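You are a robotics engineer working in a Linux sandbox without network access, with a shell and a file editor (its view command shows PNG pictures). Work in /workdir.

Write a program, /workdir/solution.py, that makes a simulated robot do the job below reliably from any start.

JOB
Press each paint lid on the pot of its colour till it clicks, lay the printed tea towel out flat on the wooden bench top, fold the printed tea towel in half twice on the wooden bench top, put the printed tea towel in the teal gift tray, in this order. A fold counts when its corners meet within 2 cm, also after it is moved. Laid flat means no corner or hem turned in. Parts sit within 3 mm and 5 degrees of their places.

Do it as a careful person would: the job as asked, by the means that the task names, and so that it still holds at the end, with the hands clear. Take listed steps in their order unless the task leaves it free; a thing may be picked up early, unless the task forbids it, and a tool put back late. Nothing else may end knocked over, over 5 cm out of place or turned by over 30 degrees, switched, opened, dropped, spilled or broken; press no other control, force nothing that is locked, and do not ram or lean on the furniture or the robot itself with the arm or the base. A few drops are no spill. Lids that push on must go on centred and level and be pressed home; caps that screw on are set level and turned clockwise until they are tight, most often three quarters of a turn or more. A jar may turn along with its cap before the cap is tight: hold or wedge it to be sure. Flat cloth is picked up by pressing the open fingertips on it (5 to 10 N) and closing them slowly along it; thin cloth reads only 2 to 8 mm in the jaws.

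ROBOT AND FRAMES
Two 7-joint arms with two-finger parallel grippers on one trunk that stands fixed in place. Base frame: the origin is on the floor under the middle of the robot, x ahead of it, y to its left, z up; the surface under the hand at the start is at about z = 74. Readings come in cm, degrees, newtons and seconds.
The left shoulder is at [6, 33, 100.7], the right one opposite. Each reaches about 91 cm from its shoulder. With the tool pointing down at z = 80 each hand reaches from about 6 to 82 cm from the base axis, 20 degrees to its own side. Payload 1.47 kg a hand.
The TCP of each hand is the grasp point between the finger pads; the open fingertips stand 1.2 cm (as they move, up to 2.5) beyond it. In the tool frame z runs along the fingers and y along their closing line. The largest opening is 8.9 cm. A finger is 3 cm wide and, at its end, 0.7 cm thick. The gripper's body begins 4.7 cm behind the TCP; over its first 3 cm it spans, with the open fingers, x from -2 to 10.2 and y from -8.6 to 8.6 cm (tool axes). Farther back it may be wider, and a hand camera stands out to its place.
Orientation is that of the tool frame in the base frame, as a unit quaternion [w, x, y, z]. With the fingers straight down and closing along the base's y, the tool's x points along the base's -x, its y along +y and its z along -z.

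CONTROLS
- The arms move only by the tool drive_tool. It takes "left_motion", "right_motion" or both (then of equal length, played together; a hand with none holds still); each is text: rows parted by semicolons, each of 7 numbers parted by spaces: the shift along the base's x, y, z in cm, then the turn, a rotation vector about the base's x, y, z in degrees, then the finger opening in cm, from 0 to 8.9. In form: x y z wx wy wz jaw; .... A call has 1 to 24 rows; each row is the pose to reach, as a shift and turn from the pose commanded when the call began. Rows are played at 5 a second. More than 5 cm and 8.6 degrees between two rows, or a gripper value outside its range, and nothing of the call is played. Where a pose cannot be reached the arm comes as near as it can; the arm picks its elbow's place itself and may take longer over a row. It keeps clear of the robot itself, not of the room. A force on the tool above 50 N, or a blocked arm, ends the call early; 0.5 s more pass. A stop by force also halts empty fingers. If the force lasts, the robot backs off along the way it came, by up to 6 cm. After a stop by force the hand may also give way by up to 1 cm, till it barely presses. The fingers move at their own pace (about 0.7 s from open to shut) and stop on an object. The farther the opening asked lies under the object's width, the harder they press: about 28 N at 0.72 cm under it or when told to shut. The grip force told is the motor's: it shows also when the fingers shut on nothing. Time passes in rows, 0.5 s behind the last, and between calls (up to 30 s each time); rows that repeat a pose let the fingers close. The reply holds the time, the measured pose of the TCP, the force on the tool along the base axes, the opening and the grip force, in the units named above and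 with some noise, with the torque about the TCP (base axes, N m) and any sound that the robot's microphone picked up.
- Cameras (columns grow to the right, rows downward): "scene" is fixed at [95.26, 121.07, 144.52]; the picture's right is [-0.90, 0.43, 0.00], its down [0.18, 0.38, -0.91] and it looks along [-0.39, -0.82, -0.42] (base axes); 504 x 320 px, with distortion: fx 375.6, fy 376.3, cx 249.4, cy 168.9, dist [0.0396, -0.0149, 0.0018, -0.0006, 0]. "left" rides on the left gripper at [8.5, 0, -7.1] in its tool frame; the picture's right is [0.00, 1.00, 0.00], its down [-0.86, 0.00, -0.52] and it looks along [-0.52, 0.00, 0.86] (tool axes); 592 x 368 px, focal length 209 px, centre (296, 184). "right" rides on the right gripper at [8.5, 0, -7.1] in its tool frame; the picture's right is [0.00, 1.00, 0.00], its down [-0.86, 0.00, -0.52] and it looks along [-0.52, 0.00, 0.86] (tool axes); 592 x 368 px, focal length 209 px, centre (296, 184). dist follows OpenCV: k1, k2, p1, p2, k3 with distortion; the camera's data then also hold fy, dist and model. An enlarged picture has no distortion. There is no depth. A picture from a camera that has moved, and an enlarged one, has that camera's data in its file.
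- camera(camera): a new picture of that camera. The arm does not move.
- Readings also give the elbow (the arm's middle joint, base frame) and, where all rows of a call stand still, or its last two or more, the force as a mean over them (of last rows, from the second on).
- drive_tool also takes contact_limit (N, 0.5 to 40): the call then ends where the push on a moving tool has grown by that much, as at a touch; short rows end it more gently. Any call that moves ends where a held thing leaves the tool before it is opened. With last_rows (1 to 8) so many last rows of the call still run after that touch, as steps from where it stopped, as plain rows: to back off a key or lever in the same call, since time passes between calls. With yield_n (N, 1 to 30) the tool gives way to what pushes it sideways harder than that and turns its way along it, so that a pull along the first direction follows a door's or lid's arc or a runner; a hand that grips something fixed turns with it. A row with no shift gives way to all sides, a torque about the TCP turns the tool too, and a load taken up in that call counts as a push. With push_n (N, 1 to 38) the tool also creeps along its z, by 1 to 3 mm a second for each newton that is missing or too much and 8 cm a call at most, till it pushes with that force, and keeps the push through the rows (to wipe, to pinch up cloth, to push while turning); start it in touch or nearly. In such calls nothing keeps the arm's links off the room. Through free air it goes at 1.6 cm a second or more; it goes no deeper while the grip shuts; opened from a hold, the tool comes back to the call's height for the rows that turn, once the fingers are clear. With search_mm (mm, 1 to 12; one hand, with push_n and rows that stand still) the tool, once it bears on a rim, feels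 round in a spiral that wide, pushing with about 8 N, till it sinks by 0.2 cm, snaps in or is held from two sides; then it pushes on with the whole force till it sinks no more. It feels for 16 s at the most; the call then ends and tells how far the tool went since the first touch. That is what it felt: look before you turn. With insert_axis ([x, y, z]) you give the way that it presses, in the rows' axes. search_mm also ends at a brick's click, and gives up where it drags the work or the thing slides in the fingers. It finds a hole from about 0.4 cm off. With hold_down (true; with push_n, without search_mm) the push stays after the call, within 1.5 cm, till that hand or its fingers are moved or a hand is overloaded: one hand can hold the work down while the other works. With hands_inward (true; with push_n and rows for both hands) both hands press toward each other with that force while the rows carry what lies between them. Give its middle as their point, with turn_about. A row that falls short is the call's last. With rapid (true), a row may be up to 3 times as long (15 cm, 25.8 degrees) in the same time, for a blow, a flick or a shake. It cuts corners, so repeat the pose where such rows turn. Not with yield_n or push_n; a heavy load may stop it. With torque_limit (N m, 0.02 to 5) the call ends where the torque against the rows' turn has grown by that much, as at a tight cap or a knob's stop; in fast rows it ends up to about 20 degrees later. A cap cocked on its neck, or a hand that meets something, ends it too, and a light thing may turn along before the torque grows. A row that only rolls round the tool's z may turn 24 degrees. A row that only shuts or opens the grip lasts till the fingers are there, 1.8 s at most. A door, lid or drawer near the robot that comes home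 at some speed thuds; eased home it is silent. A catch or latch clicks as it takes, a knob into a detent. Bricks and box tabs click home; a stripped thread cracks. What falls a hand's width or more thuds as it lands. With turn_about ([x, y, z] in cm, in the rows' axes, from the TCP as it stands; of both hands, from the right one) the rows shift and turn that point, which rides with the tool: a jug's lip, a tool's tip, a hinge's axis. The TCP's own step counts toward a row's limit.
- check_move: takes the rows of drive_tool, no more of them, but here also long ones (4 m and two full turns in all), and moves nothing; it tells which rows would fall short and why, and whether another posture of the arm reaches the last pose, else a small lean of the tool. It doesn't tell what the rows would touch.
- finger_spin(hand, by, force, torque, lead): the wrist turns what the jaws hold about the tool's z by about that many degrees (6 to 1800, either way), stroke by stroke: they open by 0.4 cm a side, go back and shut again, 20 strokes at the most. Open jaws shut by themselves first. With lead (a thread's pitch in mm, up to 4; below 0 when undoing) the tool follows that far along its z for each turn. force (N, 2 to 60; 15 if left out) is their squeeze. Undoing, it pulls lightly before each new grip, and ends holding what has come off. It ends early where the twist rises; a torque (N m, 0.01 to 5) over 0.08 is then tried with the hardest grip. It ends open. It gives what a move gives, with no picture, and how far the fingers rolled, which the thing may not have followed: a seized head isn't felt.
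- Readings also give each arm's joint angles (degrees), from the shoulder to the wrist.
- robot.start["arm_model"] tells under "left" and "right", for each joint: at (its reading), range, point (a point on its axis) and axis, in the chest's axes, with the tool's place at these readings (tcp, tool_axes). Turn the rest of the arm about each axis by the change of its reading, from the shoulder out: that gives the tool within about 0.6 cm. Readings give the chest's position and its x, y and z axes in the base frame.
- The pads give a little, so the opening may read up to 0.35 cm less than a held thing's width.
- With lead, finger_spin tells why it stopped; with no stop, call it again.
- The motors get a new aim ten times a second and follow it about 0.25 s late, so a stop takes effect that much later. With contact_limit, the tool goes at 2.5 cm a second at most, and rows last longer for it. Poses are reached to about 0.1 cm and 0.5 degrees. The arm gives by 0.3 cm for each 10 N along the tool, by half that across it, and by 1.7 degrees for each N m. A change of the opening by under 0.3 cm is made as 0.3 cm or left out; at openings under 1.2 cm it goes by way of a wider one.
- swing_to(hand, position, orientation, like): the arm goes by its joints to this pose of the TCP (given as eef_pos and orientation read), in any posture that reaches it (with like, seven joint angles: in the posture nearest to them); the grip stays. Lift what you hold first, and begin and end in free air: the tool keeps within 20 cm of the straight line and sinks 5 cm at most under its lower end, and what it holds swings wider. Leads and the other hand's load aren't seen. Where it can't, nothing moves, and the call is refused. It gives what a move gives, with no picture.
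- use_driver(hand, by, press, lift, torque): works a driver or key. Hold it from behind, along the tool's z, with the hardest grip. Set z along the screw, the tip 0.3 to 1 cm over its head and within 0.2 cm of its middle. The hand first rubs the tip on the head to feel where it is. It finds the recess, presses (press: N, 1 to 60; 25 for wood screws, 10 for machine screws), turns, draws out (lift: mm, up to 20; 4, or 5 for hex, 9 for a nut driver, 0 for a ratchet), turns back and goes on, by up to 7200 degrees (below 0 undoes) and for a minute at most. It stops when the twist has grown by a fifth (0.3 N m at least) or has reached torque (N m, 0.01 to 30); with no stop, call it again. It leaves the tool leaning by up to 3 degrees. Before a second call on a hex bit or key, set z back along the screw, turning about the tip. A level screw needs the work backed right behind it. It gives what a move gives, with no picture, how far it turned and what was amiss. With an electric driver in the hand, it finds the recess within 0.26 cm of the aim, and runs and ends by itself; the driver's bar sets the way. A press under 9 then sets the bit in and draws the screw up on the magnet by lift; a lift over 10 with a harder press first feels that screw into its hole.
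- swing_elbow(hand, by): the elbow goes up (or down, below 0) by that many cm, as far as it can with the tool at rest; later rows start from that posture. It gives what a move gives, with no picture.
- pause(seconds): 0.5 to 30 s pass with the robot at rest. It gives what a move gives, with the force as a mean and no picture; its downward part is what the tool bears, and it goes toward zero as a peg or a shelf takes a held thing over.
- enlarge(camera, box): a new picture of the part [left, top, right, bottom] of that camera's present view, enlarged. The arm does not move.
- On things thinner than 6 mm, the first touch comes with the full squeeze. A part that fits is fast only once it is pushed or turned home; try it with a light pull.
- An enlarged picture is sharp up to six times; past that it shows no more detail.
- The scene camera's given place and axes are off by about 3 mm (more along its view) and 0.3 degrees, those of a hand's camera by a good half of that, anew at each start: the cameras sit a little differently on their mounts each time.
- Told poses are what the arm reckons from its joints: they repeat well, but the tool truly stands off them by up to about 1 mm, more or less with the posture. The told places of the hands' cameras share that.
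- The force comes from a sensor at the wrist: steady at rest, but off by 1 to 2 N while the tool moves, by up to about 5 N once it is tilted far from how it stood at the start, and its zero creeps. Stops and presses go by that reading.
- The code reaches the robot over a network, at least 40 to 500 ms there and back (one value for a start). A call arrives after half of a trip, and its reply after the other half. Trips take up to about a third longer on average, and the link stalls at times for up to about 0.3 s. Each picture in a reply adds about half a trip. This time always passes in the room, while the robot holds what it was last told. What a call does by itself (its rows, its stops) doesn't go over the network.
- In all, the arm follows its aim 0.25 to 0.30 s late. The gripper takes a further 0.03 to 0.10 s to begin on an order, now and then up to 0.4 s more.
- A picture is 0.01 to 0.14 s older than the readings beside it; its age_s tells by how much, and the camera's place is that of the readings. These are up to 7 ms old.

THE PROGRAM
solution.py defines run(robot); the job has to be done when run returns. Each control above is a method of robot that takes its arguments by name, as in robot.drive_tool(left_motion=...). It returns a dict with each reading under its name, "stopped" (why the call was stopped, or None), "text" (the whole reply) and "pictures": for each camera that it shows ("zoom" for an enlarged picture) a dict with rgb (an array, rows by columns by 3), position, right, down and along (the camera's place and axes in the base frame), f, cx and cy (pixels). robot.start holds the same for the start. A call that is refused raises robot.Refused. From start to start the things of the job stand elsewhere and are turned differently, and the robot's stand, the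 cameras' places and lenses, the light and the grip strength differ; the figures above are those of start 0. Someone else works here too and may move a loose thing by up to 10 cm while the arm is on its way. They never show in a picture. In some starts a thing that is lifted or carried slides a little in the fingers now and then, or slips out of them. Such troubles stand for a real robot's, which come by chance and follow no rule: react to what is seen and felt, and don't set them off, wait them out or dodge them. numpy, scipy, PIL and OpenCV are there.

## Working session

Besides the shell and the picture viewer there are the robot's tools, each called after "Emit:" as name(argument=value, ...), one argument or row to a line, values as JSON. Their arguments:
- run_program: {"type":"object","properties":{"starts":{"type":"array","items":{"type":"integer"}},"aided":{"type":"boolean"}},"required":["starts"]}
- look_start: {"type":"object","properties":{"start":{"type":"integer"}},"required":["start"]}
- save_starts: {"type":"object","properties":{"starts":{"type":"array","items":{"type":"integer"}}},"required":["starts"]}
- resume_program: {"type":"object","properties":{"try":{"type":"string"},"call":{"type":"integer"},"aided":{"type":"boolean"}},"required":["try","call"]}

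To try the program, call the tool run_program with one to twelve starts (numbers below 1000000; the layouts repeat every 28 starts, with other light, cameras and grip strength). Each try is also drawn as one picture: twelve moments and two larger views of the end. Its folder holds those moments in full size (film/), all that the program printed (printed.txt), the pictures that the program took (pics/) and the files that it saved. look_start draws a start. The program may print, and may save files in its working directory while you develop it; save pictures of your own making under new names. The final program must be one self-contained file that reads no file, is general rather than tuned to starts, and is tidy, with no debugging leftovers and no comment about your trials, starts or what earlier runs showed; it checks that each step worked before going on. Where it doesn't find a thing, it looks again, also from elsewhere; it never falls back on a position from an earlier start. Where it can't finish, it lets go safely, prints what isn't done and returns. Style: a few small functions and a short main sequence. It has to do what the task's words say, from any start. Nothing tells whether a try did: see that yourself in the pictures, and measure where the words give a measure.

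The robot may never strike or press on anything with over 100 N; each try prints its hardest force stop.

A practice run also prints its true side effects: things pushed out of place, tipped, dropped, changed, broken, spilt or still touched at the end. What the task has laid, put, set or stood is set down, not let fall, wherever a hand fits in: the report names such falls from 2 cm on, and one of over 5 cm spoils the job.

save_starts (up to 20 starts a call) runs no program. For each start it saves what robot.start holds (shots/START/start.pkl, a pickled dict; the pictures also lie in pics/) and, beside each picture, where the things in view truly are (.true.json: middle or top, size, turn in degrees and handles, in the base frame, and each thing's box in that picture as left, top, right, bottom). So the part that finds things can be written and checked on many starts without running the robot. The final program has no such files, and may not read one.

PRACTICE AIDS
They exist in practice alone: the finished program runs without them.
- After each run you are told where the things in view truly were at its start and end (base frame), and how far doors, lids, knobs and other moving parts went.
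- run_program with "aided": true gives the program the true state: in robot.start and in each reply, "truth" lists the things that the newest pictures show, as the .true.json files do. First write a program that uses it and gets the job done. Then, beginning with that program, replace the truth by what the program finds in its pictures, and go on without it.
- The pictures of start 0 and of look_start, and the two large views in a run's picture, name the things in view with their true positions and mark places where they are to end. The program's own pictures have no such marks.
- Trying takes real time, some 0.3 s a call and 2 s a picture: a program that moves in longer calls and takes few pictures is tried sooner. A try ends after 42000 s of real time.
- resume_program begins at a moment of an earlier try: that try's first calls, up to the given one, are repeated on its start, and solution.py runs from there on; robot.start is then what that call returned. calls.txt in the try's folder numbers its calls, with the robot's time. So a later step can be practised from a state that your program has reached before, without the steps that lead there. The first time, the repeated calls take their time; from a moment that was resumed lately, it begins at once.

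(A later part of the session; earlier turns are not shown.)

```bash
cd /workdir; cat src/cloth.py
```

```text
X, Y = np.eye(2)
FACING = {"left": 270.0, "right": 90.0}
CROSSWISE = {"left": 180.0, "right": 90.0}
BITES, GAP, HEM, INSET, LAYER, FINGER = (3.0, 3.4, 3.8), 1.2, 2.1, 1.5, 0.13, 0.7
LET_FALL = (1.3, 0, 0), (2, 0, 0), (2.7, 0, 0.1), (3.4, 0, 0.3), (3.4, 0, 0.8), (3.4, 0, 2), (3.4, 0, 3.2)
PAT_DOWN = (1.3, 0, 0), (2.3, 0, 0.5), (3.4, 0, 0.9), (3.4, 0, 0.9), (2.4, 1, 0.8), (1.4, 2, 0.2), (1.4, 2, 0), (1.4, 2, 1), (1.4, 2, 5.5)
LET_SINK = (1.3, 0, 0), (2.5, 0, 0), (4, 0, 0.3), (4, 0, 2), (4, 0, 4.5)
Bite = collections.namedtuple("Bite", "xy out yaw")
Pile = collections.namedtuple("Pile", "thickness level depth gap force")
Edge = collections.namedtuple("Edge", "way pile insets yaws")
SINGLE, DOUBLE, FOURFOLD = Pile(LAYER, 0.4, 3.0, GAP, 6), Pile(0.22, 1.1, 3.2, GAP, 9.5), Pile(0.43, 1.3, 5.3, 1.5, 12)
LOOSE_EDGES = [Edge(way, SINGLE, (inset, 2.5), (270, yaw)) for way, yaw in ((90, 90), (22, 270)) for inset in (2.5, 4.5)]
NEAR_EDGE = Edge(90, SINGLE, (INSET, INSET), (270, 90))
LEFT_EDGE = Edge(0, DOUBLE, (INSET, 2.8), (270, 270))
LAST_FOLD = Edge(0, FOURFOLD, (2.6, 2.6), (270, 270))


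def way_of(ends):
    """The way from an edge's right end, which is given last, to its left one."""
    return unit(ends[0] - ends[1])


def raised(p, by):
    return p + vec(0, 0, by, 0, 0, 0)


def level_reach(hand, p, limit=63.8):
    """The pose, leaning as far as it takes to reach it, but so that both fingertips stay on one level."""
    way = toward(p[3]) * np.sign(toward(p[3]) @ (p[:2] - SHOULDER[hand][:2]))
    p = p.copy()
    for _ in range(15):
        if stretch(hand, p) > limit and way @ unit(p[:2] - SHOULDER[hand][:2]) > 0.3:
            p += vec(0, 0, 0.04, 0, *(2 * way))
    return reachable(hand, p, limit + 0.4)


def levelled(poses, limit=63.8):
    """The poses within reach; a right hand that stands before the left one leans along with it, so that the wrists keep apart."""
    leaning = {h: level_reach(h, p, limit) for h, p in poses.items()}
    if len(poses) == 2 and poses["left"][0] > poses["right"][0] + 8:
        leaning["right"] = level_reach("right", poses["right"] + leaning["left"] - poses["left"], limit)
    return leaning


def abreast(middle, height, span, yaws=FACING, across=Y):
    """Poses for both hands; across points from the right one to the left one."""
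    return {h: reachable(h, pose(middle + SIDE[h] * across * span / 2, TOP + height, yaws[h] + heading(across) - 90)) for h in HANDS}


def over(hand, xy, height, yaw=180.0):
    return {hand: reachable(hand, pose(xy, TOP + height, yaw))}


def apart(bot):
    return norm(bot.pose("left")[:3] - bot.pose("right")[:3])


def carry(bot, *stations, **options):
    """Takes the hands through the stations and makes sure that they got there."""
    stopped = bot.follow({h: [s[h] for s in stations] for h in stations[0]}, **options)["stopped"]
    if stopped or bot.misses(stations[-1]):
        raise Setback(stopped or "a hand fell short")


class Bench:
    """The bench's near edge, the tray, and the middle of the free lane to the right of it."""

    def __init__(self, bot):
        self.bot = bot
        for xy in ((48, 25), (40, 40), (55, 30), (45, 15)):
            self.post = over("left", xy, 42)
            carry(bot, self.post, jaw=OPEN)
            pic = bot.look("left")
            if self.find_tray(pic):
                break
        else:
            raise Setback("the tray is not to be seen")
        self.post = over("left", (48, max(25, self.tray[1] + 2)), 42)
        self.lane = np.clip(0, self.tray[1] - 45, self.tray[1] - 39)
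        scene = Scene(pic, TOP, ((10, self.lane - 5), (60, self.lane + 22)))
        self.edge = np.median(scene.xy[np.argmax(ndi.binary_opening(scene.wood, iterations=3) | scene.cloth, 0), 0, 0])
        self.area = vec(self.edge, self.lane - 27), vec(self.edge + 76, self.tray[1] + 24)

    def find_tray(self, *pics):
        """The tray is what shows teal both on the level of its rim and on that of its foot."""
        levels = [(Scene(pic, TOP), Scene(pic, TOP + TRAY_HEIGHT)) for pic in pics]
        teal = ndi.binary_opening(np.any([foot.teal & rim.teal for foot, rim in levels], 0), iterations=2)
        if not teal.any():
            return False
        middle, size, angle = cv2.minAreaRect(np.float32(levels[0][0].xy[largest(ndi.binary_dilation(teal, iterations=20), teal) & teal]))
        log("TRAYSEEN", vec(*middle), vec(*size), angle, TRUTH.get("towel tray", {}).get("top"), TRUTH.get("towel tray", {}).get("yaw"))
        if abs(np.sort(size) - TRAY_SIZE).max() > 2.5:
            return False
        self.tray, self.tray_way = vec(*middle), toward(nearest_turn(angle + 90 * (size[1] > size[0]), 90, 180))
        return True

    def free(self, xy, margin):
        """Whether these places keep that far from the bench's edge and the tray's walls."""
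        beyond_wall = (abs((xy - self.tray) @ np.array([right_of(self.tray_way), self.tray_way]).T) - TRAY_SIZE / 2).max(-1)
        return (abs(beyond_wall) > margin) & (xy > self.area[0] + margin - (2.5, 0)).all(-1)

    def has_room(self, bite, opening):
        middle, half = bite.xy + bite.out * opening / 2, toward(bite.yaw + 90) * (opening / 2 + 0.3)
        return self.free(np.linspace(middle - half, middle + half), 1.9).all()

    def see(self, hand, around=None, radius=9, height=0.2, plain=0.0):
        if around is None:
            return Scene(self.bot.look(hand), TOP + height, self.area)
        return Scene(self.bot.look(hand), TOP + height, (np.maximum(around - radius, self.area[0]), around + radius), 0.1 if radius < 15 else 0.2, plain)

    def overview(self):
        carry(self.bot, self.post | over("right", (self.edge + 27, self.lane - 6.5), 38, 90), jaw=OPEN)
        log("JOINTS", *[self.bot.state[h + "_joint angles"] for h in HANDS])
        for h in HANDS:
            self.bot.relax(h)
        self.find_tray(self.bot.look("left"))
        return self.see("right")

    def close_view(self, xy):
        carry(self.bot, over("left", self.bot.pose("left")[:2] + 12 * Y, 22, self.bot.pose("left")[3]))
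        carry(self.bot, self.post | over("right", xy + 3 * X, 22), jaw=OPEN)
        self.find_tray(self.bot.look("left"))
        scene = self.see("right", height=0.5)
        log("FOLDED", vec(*cv2.minAreaRect(np.float32(scene.points()))[1]), scene.area(), TW())
        return scene

    def tray_view(self):
        carry(self.bot, over("right", self.bot.pose("right")[:2] - 8 * Y, 16, self.bot.pose("right")[3]))
        carry(self.bot, over("left", self.tray, 26, 90) | over("right", (self.edge + 20, self.tray[1] - 45), 24), jaw=OPEN)
        scene = Scene(self.bot.look("left"), TOP + 0.9, (self.tray - 18, self.tray + 18), 0.1)
        log("INTRAY", self.tray, vec(*cv2.minAreaRect(np.float32(scene.points()))[0]), vec(*cv2.minAreaRect(np.float32(scene.points()))[1]), scene.area(), TW())
        return scene

    def ends_below(self, guesses, side, height, radius=9):
        """Each hand's close view of its end of an edge."""
        return np.array([self.see(h, guesses[i], radius, height, 0.01).ends(way_of(guesses), side)[i] for i, h in enumerate(HANDS)])


def above(bites, height):
    return levelled({h: pose(bite.xy, TOP + height, bite.yaw) for h, bite in bites.items()})


def finger_loads(bot, hand, unloaded, spread):
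    """The sum of the forces on the two fingertips, and by how much the outer one bears more."""
    force, torque = np.split(bot.wrench(hand) - unloaded, 2)
    torque = 100 * torque - np.cross(TIP * pointing(bot.pose(hand)), force)
    return force[2], 2 * torque[:2] @ right_of(spread) / max(spread @ spread, 1)


def stroke(bot, bites, jaws, thickness, base, force, heights=(8, 3.5, 1.5), balanced=False):
    """One fingertip holds the cloth down at the bite, while the other one, farther out and that much lower, goes through these openings."""
    def touching(h, jaw):
        slope = drops[h] / (max(jaw, 0 if jaws[-1] else 3) + FINGER)
        height = bases[h] + drops[h] - slope * (jaw + FINGER) / 2
        return pose(bites[h].xy + bites[h].out * jaw / 2, TOP + height, bites[h].yaw, -bites[h].out * np.degrees(slope))

    def at(jaw):
        return {h: advance(touching(h, jaw) + leans[h], TIP - tip_length(jaw)) for h in bites}

    bases, drops = dict.fromkeys(bites, base + 0.05), {h: 1.2 * thickness * norm(bite.out) for h, bite in bites.items()}
    hardest = {h: max((raised(touching(h, jaw), 2) for jaw in jaws), key=lambda p: stretch(h, p)) for h in bites}
    leans = {h: p - hardest[h] for h, p in levelled(hardest).items()}
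    carry(bot, *({h: reachable(h, raised(p, z), 64.2) for h, p in at(jaws[0]).items()} for z in heights), jaw=jaws[0])
    unloaded, now = {h: bot.wrench(h) for h in bites}, at(jaws[0])
    carry(bot, now, step=0.4)
    for _ in range(8):
        loads = {h: finger_loads(bot, h, unloaded[h], bite.out * (jaws[0] + FINGER)) for h, bite in bites.items()}
        log("LOAD", *[vec(*loads[h], drops[h], bases[h]) for h in bites])
        if all(press - balanced * abs(excess) > 0.6 * force for press, excess in loads.values()):
            break
        for h, (press, excess) in loads.items():
            tilt = -0.09 * np.clip(excess / press, -1, 1) if balanced and press > 3 else 0
            drops[h] += tilt
            bases[h] += np.clip((press - force) / 20, -force / 25, 0.6) - tilt / 2
        bot.play({h: [[*motion(now[h], p), jaws[0]]] for h, p in at(jaws[0]).items()})
        now = at(jaws[0])
    log("PRESS")
    if max(loads.values())[0] > 35:
        raise Setback("the fingers stand on something")
    bot.play({h: [[*motion(now[h], at(jaw)[h]), jaw] for jaw in jaws] for h in bites})
    if balanced:
        log("AFTER", *[vec(*finger_loads(bot, h, unloaded[h], bite.out * (jaws[-1] + FINGER))) for h, bite in bites.items()])


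def pinch(bot, bench, bites, opening, thickness, base=0.0, force=7):
    """Ploughs the cloth up against the inner fingertip and lifts it. Returns whether the fingers hold any."""
    if not all(bench.has_room(bite, opening) for bite in bites.values()):
        raise Setback("no room for the fingers")
    stroke(bot, bites, (*np.arange(opening, 1.3, -0.5), 0), thickness, base, force)
    bot.follow({h: [p] for h, p in above(bites, 2.7 + thickness).items()}, step=1.5)
    return all(0.15 < bot.width(h) < 2.5 for h in bites)


def release(bot, outs, steps):
    """Opens outward only, so that the hem between the fingers falls that way; steps give opening, advance and rise."""
    rows = {}
    for h, out in outs.items():
        way, back = rotation(bot.pose(h)).apply([[0, 1, 0], [0, 0, -1]])
        way, back = way * np.sign(way[:2] @ out), back if back[0] < 0 else vec(0, 0, 1)
        rows[h] = [[*(way * jaw / 2 + vec(*out, 0) * ahead + back * max(rise, -way[2] * jaw)), 0, 0, 0, jaw] for jaw, ahead, rise in steps]
    bot.play(rows)


def grip_spots(bench, scene, hand):
    points = scene.xy[ndi.distance_transform_edt(scene.cloth) * scene.cell > 2.6]
    return points[bench.free(points, 5.2) & (abs(norm(points - SHOULDER[hand][:2]) - 49) < 29) & (SIDE[hand] * (points[:, 1] - bench.lane) > -20)]


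def take_anywhere(bot, bench, scene, hand, away_from):
    """Pinches the top layer as far from that point as the hand can."""
    spots = grip_spots(bench, scene, hand)
    if not len(spots):
        raise Setback("the towel is out of reach")
    spot = spots[np.argmax(norm(spots - away_from))]
    yaw = heading(spot - SHOULDER[hand][:2]) + 180
    if stretch(hand, pose(spot, TOP + 3)) < 63.8:
        yaw = nearest_turn(heading(spot - away_from) + 90, 180, 180)
    out = toward(nearest_turn(yaw + 90, heading(spot - scene.points().mean(0)), 180))
    for opening, *touch in ((4.0, 0, 0.3, 7), (6.0, 0.25, 0, 12)):
        if pinch(bot, bench, {hand: Bite(spot - out * opening / 2, out, yaw)}, opening, *touch):
            return
    raise Setback("the fingers did not get the towel")


def take_corner(bot, bench, hand, corner, depth, yaw):
    bite = Bite(corner.xy + corner.short * INSET + corner.long * depth, -corner.long, nearest_turn(heading(corner.short), yaw, 180))
    held = bench.has_room(bite, depth + GAP) and pinch(bot, bench, {hand: bite}, depth + GAP, LAYER)
    zoom(bot, [hand], "corner")
    return held


def drop_end(bot, hand):
    carry(bot, over(hand, bot.pose(hand), 2.5, bot.pose(hand)[3]), step=3)
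    bot.play({hand: [[0, 0, rise, 0, 0, 0, 3.5] for rise in (0, 3, 7)]})


def fetch(bot, bench):
    """The left hand brings the towel into the lane. Returns the right hand's view of it and where it was let go."""
    for offset in (8, -12, 24):
        carry(bot, over("left", bench.tray + (15, offset), 30, 270) | over("right", (bench.edge + 22, bench.lane - 32), 30, 90))
        scene = bench.see("left", height=2)
        if len(grip_spots(bench, scene, "left")):
            break
    take_anywhere(bot, bench, scene, "left", scene.points().mean(0) + (10, 10))
    end = vec(bench.edge + 50, bench.lane + 22)
    carry(bot, over("left", bot.pose("left")[:2] - (4, 4), 36), over("left", (bench.edge + 5, bench.lane + 2), 46))
    carry(bot, over("left", end, 8), step=3.5)
    drop_end(bot, "left")
    carry(bot, bench.post | over("right", (bench.edge + 20, bench.lane + 3), 23, 90), jaw=OPEN)
    bot.relax("right")
    scene = bench.see("right")
    log("FETCHED", TW())
    return scene, end


def trail(bot, bench, scene, away_from):
    """The right hand drags the towel up over the bench's edge, so that a corner comes last. Returns how far it went."""
    start, end = vec(bench.edge - 5, min(bench.lane + 10, 0)), vec(bench.edge + 57, bench.lane - 13)
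    take_anywhere(bot, bench, scene, "right", away_from)
    carry(bot, over("right", bot.pose("right"), 15), over("right", (bench.edge + 13, bench.lane), 50), over("right", start, 58))
    carry(bot, over("right", start, 44), over("right", (start + end) / 2, 20), over("right", end, 8), over("right", end - (17, 9), 17), step=4.2)
    bot.relax("right")
    return start, end


def take_tip(bot, bench, start, end):
    """The left hand takes the trailing corner, if that is far enough from the right one. Returns how far."""
    for depth in BITES:
        carry(bot, over("left", start + (17, 0), 23, 270), jaw=OPEN)
        scene = bench.see("left", start + (17, -7), 22)
        if scene.area() < 10:
            return 0
        tip = scene.farthest(start - end)
        inward = unit(scene.points()[norm(scene.points() - tip) < 8].mean(0) - tip)
        seen = [c for c in scene.corners() if norm(c.xy - tip) < 4]
        log("TIP", depth, norm(tip - end), [(np.round(c.xy, 1).tolist(), round(c.flaw, 2)) for c in scene.corners(1)], bot.width("right"), DIST(bot.pose("right")), DIST(vec(*tip, TOP)))
        if norm(tip - end) < 42:
            return 0
        if take_corner(bot, bench, "left", seen[0] if seen else Corner(tip - right_of(inward) * INSET, inward, right_of(inward), 1), depth, 240):
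            return norm(tip - end)
    return 0


def take_diagonal(bot, bench, scene):
< truncated lines 287-342 >
...[1] < 4:
        span += 2.5 if span < 27 else 1.2
        carry(bot, abreast(middle, 27, span, yaws))
    log("NOTE U%.1f/%.1f/%.2f" % (span, slack - bot.force("left")[1], bot.state["left_ft_torque"][2] - twist))
    return min(span, limit, SHORT - 2 * INSET), bot.state["left_ft_torque"][2] - twist


class Hold:
    """The way both hands hold an edge of the towel, and where they have to be for any other place of it."""

    def __init__(self, edge, ends, deeper=0.0):
        self.edge, self.ends, self.depth = edge, ends, edge.pile.depth + deeper
        self.length = norm(ends[0] - ends[1])
        self.bites = self.bites_for(ends.mean(0), way_of(ends), -1)
        self.opening = self.depth + edge.pile.gap

    def bites_for(self, middle, across, side):
        """Side is 1 or -1 for an edge that lies facing to the right or left of its way, and 0 for one that the towel hangs from."""
        out, turn = side * right_of(across), nearest_turn(heading(across), self.edge.way) - 90
        return {h: Bite(middle - out * self.depth + SIDE[h] * across * (self.length / 2 - inset), out, yaw + turn)
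                for h, inset, yaw in zip(HANDS, self.edge.insets, self.edge.yaws)}

    def poses(self, middle, across, side, height):
        return {h: reachable(h, pose(bite.xy, TOP + height, bite.yaw), 62.2) for h, bite in self.bites_for(middle, across, side).items()}

    def lifted(self, back, height, flat=1):
        across = way_of(self.ends)
        return self.poses(self.ends.mean(0) + right_of(across) * back, across, -flat, height)

    def possible(self, bench):
        return (way_of(self.ends) @ toward(self.edge.way) > 0.85 and 15.5 < norm(self.bites["left"].xy - self.bites["right"].xy) < SHORT
                and all(bench.has_room(bite, self.opening) and 22.5 < norm(bite.xy - SHOULDER[h][:2]) < 77 for h, bite in self.bites.items()))


def close_on(bot, bench, hold):
    """Returns whether all layers came up with the fingers."""
    pile, far = hold.edge.pile, np.argmax(hold.ends[:, 0])
    stroke(bot, hold.bites, (*np.arange(hold.opening, 1.3, -0.5), 0), pile.thickness, 0, pile.force, (5.5, 3, 1.5), pile is FOURFOLD)
    log("SHUT", *map(bot.width, HANDS), TW())
    with contextlib.suppress(Setback):
        if pile is SINGLE:
            carry(bot, above(hold.bites, 2.8), step=1.5)
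        elif pile is DOUBLE:
            carry(bot, hold.lifted(0, 2.5), hold.lifted(7, 6.5, 0.4), step=2)
            if bench.see(HANDS[far], hold.ends[far], 12).cover(hold.ends[far] - 2 * X, 4) > 0.06:
                return False
        else:
            carry(bot, hold.lifted(0, 3), hold.lifted(0, 9), step=3)
        return min(map(bot.width, HANDS)) > max(0.15, 0.7 * pile.thickness)
    return False


def take_edge(bot, bench, scene, edge):
    """Lifts all layers of the edge by its two ends."""
    hold = Hold(edge, scene.ends(scene.axis(toward(edge.way))))
    for deeper in (0, 0.4, 0.8):
        carry(bot, above({h: bite._replace(xy=bite.xy + (hold.depth - 1.2) * bite.out) for h, bite in hold.bites.items()}, 10), jaw=OPEN)
        hold = Hold(edge, bench.ends_below(hold.ends, -1, edge.pile.level), deeper)
        log("ENDS", round(edge.pile.thickness / 0.11), deeper, *hold.ends, TW())
        if not hold.possible(bench):
            raise Setback("the edge is out of shape")
        held = close_on(bot, bench, hold)
        zoom(bot, HANDS[:1], "edge")
        log("HELD", held, *[bot.width(h) for h in HANDS], *[bot.pose(h)[:3] for h in HANDS], TW())
        if held:
            return hold
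        carry(bot, hold.lifted(-0.3, 2), hold.lifted(-0.5, 0.3 + edge.pile.thickness), step=1.5)
        release(bot, {h: bite.out for h, bite in hold.bites.items()}, LET_FALL)
    raise Setback("the fingers did not get the whole edge")


def set_down(bot, goal, out):
    carry(bot, *({h: p + vec(*(-back * out), rise, 0, 0, 0) for h, p in goal.items()} for back, rise in ((2, 3), (0, 1.2), (0, 0.4), (0, 0))), step=2.5)


def comb_out(bot, bench, yaws, span):
    """Hangs the towel in front of the bench, draws it up over the edge and lays it down at full length."""
    length, tail = LONG - HEM, vec(max(bench.edge + 4, 27), bench.lane)
    too_far = norm(tail + (LONG, span / 2) - SHOULDER["left"][:2]) - 80
    tail[1] += np.clip(too_far, 0, 2)
    way = toward(np.clip(1.5 * (too_far - 4), 0, 4.5))
    grip = span, yaws, -right_of(way)
    front, end = tail - way * (tail[0] - bench.edge + 5), tail + way * length
    carry(bot, abreast(front + (15, 2), 30, span - 1, {h: (bot.pose(h)[3] + yaws[h]) / 2 for h in HANDS}), abreast(front, LONG + 2, *grip))
    carry(bot, *(abreast(xy, z, *grip) for xy, z in ((front, LONG - 10), (front + 31 * way, 7), (end - 6 * way, 4))), step=3.8)
    set_down(bot, {h: p - vec(*(2.7 * way), 0, 0, 0, 0) for h, p in abreast(end + 2.7 * way, 0.85, *grip).items()}, way)
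    release(bot, dict.fromkeys(HANDS, way), PAT_DOWN)
    log("COMBED", tail, TW())


def loose_edge(bench, scene):
    """A short edge that the hands can take, with an end that the print shows to be a corner."""
    for edge in LOOSE_EDGES if scene.area() > 0.62 * LONG * SHORT else ():
        across = scene.axis(toward(edge.way))
        ends = scene.ends(across)
        known = any(norm(c.xy - end) < 3 and abs(c.short @ across) > 0.8 for c in scene.corners(0.6) for end in ends)
        if known and Hold(edge, ends).possible(bench):
            return edge


def spread(bot, bench, scene, edge):
    """Combs the towel out by this loose edge, or else by a short edge that is first found in the heap."""
    if edge:
        take_edge(bot, bench, scene, edge)
        yaws = dict(zip(HANDS, edge.yaws))
        comb_out(bot, bench, yaws, pull_taut(bot, bench, yaws, SHORT - sum(edge.insets))[0])
    else:
        take_ear(bot, bench, take_diagonal(bot, bench, scene))
        span, twist = pull_taut(bot, bench, CROSSWISE, SHORT - 2)
        comb_out(bot, bench, FACING | {"left": 90 if twist < 0 and span > 25 else 270}, span)


def flatten(bot, bench):
    passes = 0
    for turn in range(14):
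        scene = bench.overview()
        edge = passes < 3 and loose_edge(bench, scene)
        log("VIEW_flat", turn, scene.lies_flat(), edge and edge.way, scene.cloth.sum() * 0.04 / 1680, TW(), [(np.round(c.xy, 1).tolist(), round(c.flaw, 2)) for c in scene.corners(1)])
        if passes and scene.lies_flat() and Hold(NEAR_EDGE, scene.ends(scene.axis(Y))).possible(bench):
            return scene
        LATE(bot)
        passes = passes + 1 if edge else 0
        try:
            spread(bot, bench, scene, edge)
        except Setback as trouble:
            log("SETBACK", trouble, [f.name for f in _tb.extract_tb(trouble.__traceback__)][1:])
            let_go(bot, bench)
            passes *= 3
    raise Setback("the towel does not lie flat")


def turn_over(bot, bench, scene, edge, low, high, arc):
    """Lifts the edge toward the opposite one, whose middle is first drawn within these bounds. Returns the hold and the ends of the lower half."""
    ends = scene.ends(scene.axis(toward(edge.way)), 1)
    across, hold = way_of(ends), take_edge(bot, bench, scene, edge)
    ends += ends.mean(0).clip(low, high) - ends.mean(0)
    carry(bot, *(hold.poses(ends.mean(0) - right_of(across) * back, across, side, height) for back, height, side in arc), step=2.8)
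    ends = bench.ends_below(ends, 1, edge.pile.level, 8.5)
    log("TAILS", *ends, norm(ends[0] - ends[1]) - hold.length, TW())
    if abs(norm(ends[0] - ends[1]) - hold.length) > 3:
        raise Setback("the lower half is out of shape")
    return hold, ends


def lay_on(bot, bench, hold, ends, goal):
    """Sets the ends of the held edge down at the goal, which moves along with the ends of the lower half if they slide ahead."""
    for last in (False, False, True):
        across, slid = way_of(goal), np.zeros(2)
        set_down(bot, hold.poses(goal.mean(0), across, 1, 0.9), right_of(across))
        with contextlib.suppress(Setback):
            slid = ((bench.ends_below(ends, 1, SINGLE.level, 6) - ends) @ right_of(across)).clip(0, 2.5)
        log("SLID", slid, TW())
        if last or max(slid) < 0.7:
            return goal.mean(0), across
        ends, goal = (points + np.outer(slid, right_of(across)) for points in (ends, goal))


def fold_along(bot, bench, scene):
    """Turns the near half over onto the far one."""
    arc = (29, 26, 0), (22, 20.5, 0), (14, 13, 0)
    hold, ends = turn_over(bot, bench, scene, NEAR_EDGE, None, (max(bench.edge + 28, 55), bench.tray[1] - 40), arc)
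    across = way_of(ends)
    goal = ends + np.outer(V["beyond1"], right_of(across)) - V["aside1"] * across
    carry(bot, hold.poses(goal.mean(0) - 6 * right_of(across), way_of(goal), 1, 7), step=2.8)
    middle, across = lay_on(bot, bench, hold, ends, goal)
    log("DOWN", *[bot.pose(h)[:3] for h in HANDS], TW())
    release(bot, dict.fromkeys(HANDS, right_of(across)), PAT_DOWN)
    carry(bot, hold.poses(middle, across, 1, 10))
    log("CORNERS 0", *ends, TW())
    GROSS()
    return bench.close_view(middle - X * LONG / 4)


def fold_across(bot, bench, scene):
    """Turns the left half over onto the right one, corners on corners, and smooths its edge outward."""
    arc = (25, 13, 0), (16, 12, 0), (10, 9, 0.4), (6, 7, 0.7)
    hold, ends = turn_over(bot, bench, scene, LEFT_EDGE, (0, min(-14, bench.tray[1] - 38)), None, arc)
    across = way_of(ends)
    out = right_of(across)
    middle = ends[0] + (V["along2"] - hold.length / 2) * across + V["beyond2"] * out
    set_down(bot, hold.poses(middle, across, 1, 0.9), out)
    zoom(bot, HANDS[:1], "down")
    log("DOWN", *[bot.pose(h)[:3] for h in HANDS], TW())
    release(bot, dict.fromkeys(HANDS, out), LET_FALL)
    log("LOOSE", TW())
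    stroke(bot, hold.bites_for(middle - 2.8 * out, across, 1), np.arange(1.3, 6, 0.5), -0.12, 0.55, 3.5, (4, 1.5))
    bot.play({h: [[0, 0, rise, 0, 0, 0, 6.2] for rise in (1, 3)] for h in HANDS})
    carry(bot, hold.poses(middle, across, 1, 6), hold.poses(middle, across, 1, 10))
    return bench.close_view(middle + Y * SHORT / 4)


def put_in_tray(bot, bench, scene):
    """Lifts the folded towel by its last fold and lowers it into the tray with its open side first."""
    hold, across = take_edge(bot, bench, scene, LAST_FOLD), bench.tray_way
    start, angle, far = hold.ends.mean(0), heading(way_of(hold.ends)), right_of(across)
    along = (scene.points() - scene.ends(scene.axis(X)).mean(0)) @ toward(angle)
    middle = bench.tray - (np.percentile(along, (1, 99)).mean() + 0.4) * across
    way = (0, 0.05, 13), (0.1, 0.3, 17), (0.5, 0.7, 18), (1, 1, 18)
    carry(bot, *(hold.poses(start + (middle + 2.3 * far - start) * gone, toward(angle + (heading(across) - angle) * turned), -1, height)
                 for gone, turned, height in way), step=3.5)
    bot.look("left"); log("HUNG", bot.width("left"), bot.width("right"), bot.force("left"), bot.force("right"), TW())
    landing = (2.3, 15), (3.7, 14.2), (1.1, 12.4), (-0.4, 10.4), (-4.4, 6.4), (-7.4, 3.4), (-8.7, 1.7), (-8.8, 1.25)
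    carry(bot, *(hold.poses(middle + ahead * far, across, -1, height) for ahead, height in landing), step=1.2)
    log("LANDED", TW())
    release(bot, dict.fromkeys(HANDS, -far), LET_SINK)
    carry(bot, hold.poses(middle - 8.8 * far, across, -1, 9))
    return bench.tray_view()


def corner_below(bot, bench, hand, guess, ways, level, yaw):
    """The outline's corner as it is seen from straight above."""
    carry(bot, over(hand, guess + 7 * toward(yaw), 8, yaw), jaw=OPEN)
    corner = bench.see(hand, guess, 7, level + 0.4, 0.01).corner(*ways, guess)
    log("OUTLINE", corner, *ways, TW())
    return corner


def pile_heights(bot, hand, spots, level, yaw):
    """The heights at which the shut fingertips come to rest on these spots. The arm gives outward as it presses, which is made up for."""
    now, heights = pose(spots[0], TOP + level + 1.6, yaw), []
    carry(bot, {hand: raised(now, 3)}, {hand: now}, jaw=0)
    for xy in spots:
        pressed = pose(xy - 0.2 * unit(xy - SHOULDER[hand][:2]), TOP + level - 0.05, yaw)
        path = *(pose(place, TOP + level + z, yaw) for place, z in ((now, 1.6), (xy, 1.6), (xy, 0.7))), pressed, pressed
        bot.play({hand: [[*motion(now, p), 0] for p in path]})
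        now = pressed
        heights.append(bot.pose(hand)[2] - TOP - level)
    bot.play({hand: [[0, 0, rise, 0, 0, 0, 0] for rise in (1.5, 5)]})
    return np.array(heights)


def corner_gap(bot, bench, hand, scene, ways, level):
    """How far apart the four corners lie: the outline shows the outermost ones, and the pile gets thinner where the innermost one ends."""
    yaws = [nearest_turn(heading(way) + 90, 135, 180) for way in ways]
    corner, inner = corner_below(bot, bench, hand, scene.corner(*ways), ways, level, yaws[0]), []
    if not bench.free(corner, 1.0):
        return np.inf
    for (out, side), yaw in zip((ways, ways[::-1]), yaws):
        spots = [xy for xy in corner - 1.8 * side + np.outer(vec(-4.5, *np.arange(-2.6, -0.5, 0.4)) + FINGER, out) if bench.free(xy, 1.9)]
        full, *heights = pile_heights(bot, hand, [corner - 5 * out - 5.5 * side, *spots], level, yaw)
        log("PROBES", out, round(full, 3), np.round(heights, 3).tolist(), TW())
        inner.append(corner @ out - 2.8 + 0.4 * np.argmax([*(np.array(heights[1:]) < heights[0] - 0.055), True]))
    spread = np.array(ways) @ corner_below(bot, bench, hand, corner, ways, level, yaws[1]) - inner
    log("GAUGE", spread, norm(spread), TW())
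    return norm(spread)


def let_go(bot, bench):
    """Lays down in the lane whatever the hands still hold, and lifts them clear."""
    for h in HANDS:
        bot.relax(h)
    holding = [h for h in HANDS if bot.jaw[h] == 0 and bot.width(h) > 0.08]
    if holding and max(bot.pose(h)[2] for h in holding) > TOP + 8:
        middle = np.mean([bot.pose(h)[:2] for h in HANDS], 0)
        spread = {h: (bot.pose(h)[:2] - middle) * min(1, 45 / apart(bot)) for h in HANDS}
        bot.follow({h: [reachable(h, pose(vec(bench.edge + ahead, bench.lane + 3) + spread[h], TOP + height, bot.pose(h)[3]))
                        for ahead, height in ((16, 42), (36, 25), (36, 5))] for h in HANDS})
    bot.fingers(HANDS, 4)
    for h in sorted(HANDS, key=lambda h: -bot.pose(h)[0]):
        clear = raised(bot.pose(h), max(0, TOP + 14 - bot.pose(h)[2]))
        bot.go(h, *(reachable(h, clear + vec(0, SIDE[h] * aside, 0, 0, 0, 0)) for aside in (0, 10)))


def pack_towel(bot, bench, scene=None):
    scene = scene or flatten(bot, bench)
    finish(bot, bench, fold_along(bot, bench, scene))


def finish(bot, bench, scene):
    scene = fold_across(bot, bench, scene)
    log("JUDGE", TW())
    hem = scene.axis(X)
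    corner_gap(bot, bench, "right", scene, (right_of(hem), hem), 0)
    log("JUDGED", TW())
    GROSS2()
    scene = put_in_tray(bot, bench, scene)
    hem = scene.axis(Y)
    corner_gap(bot, bench, "left", scene, (right_of(hem), hem), 0.4)
    log("FINAL", TW())
```

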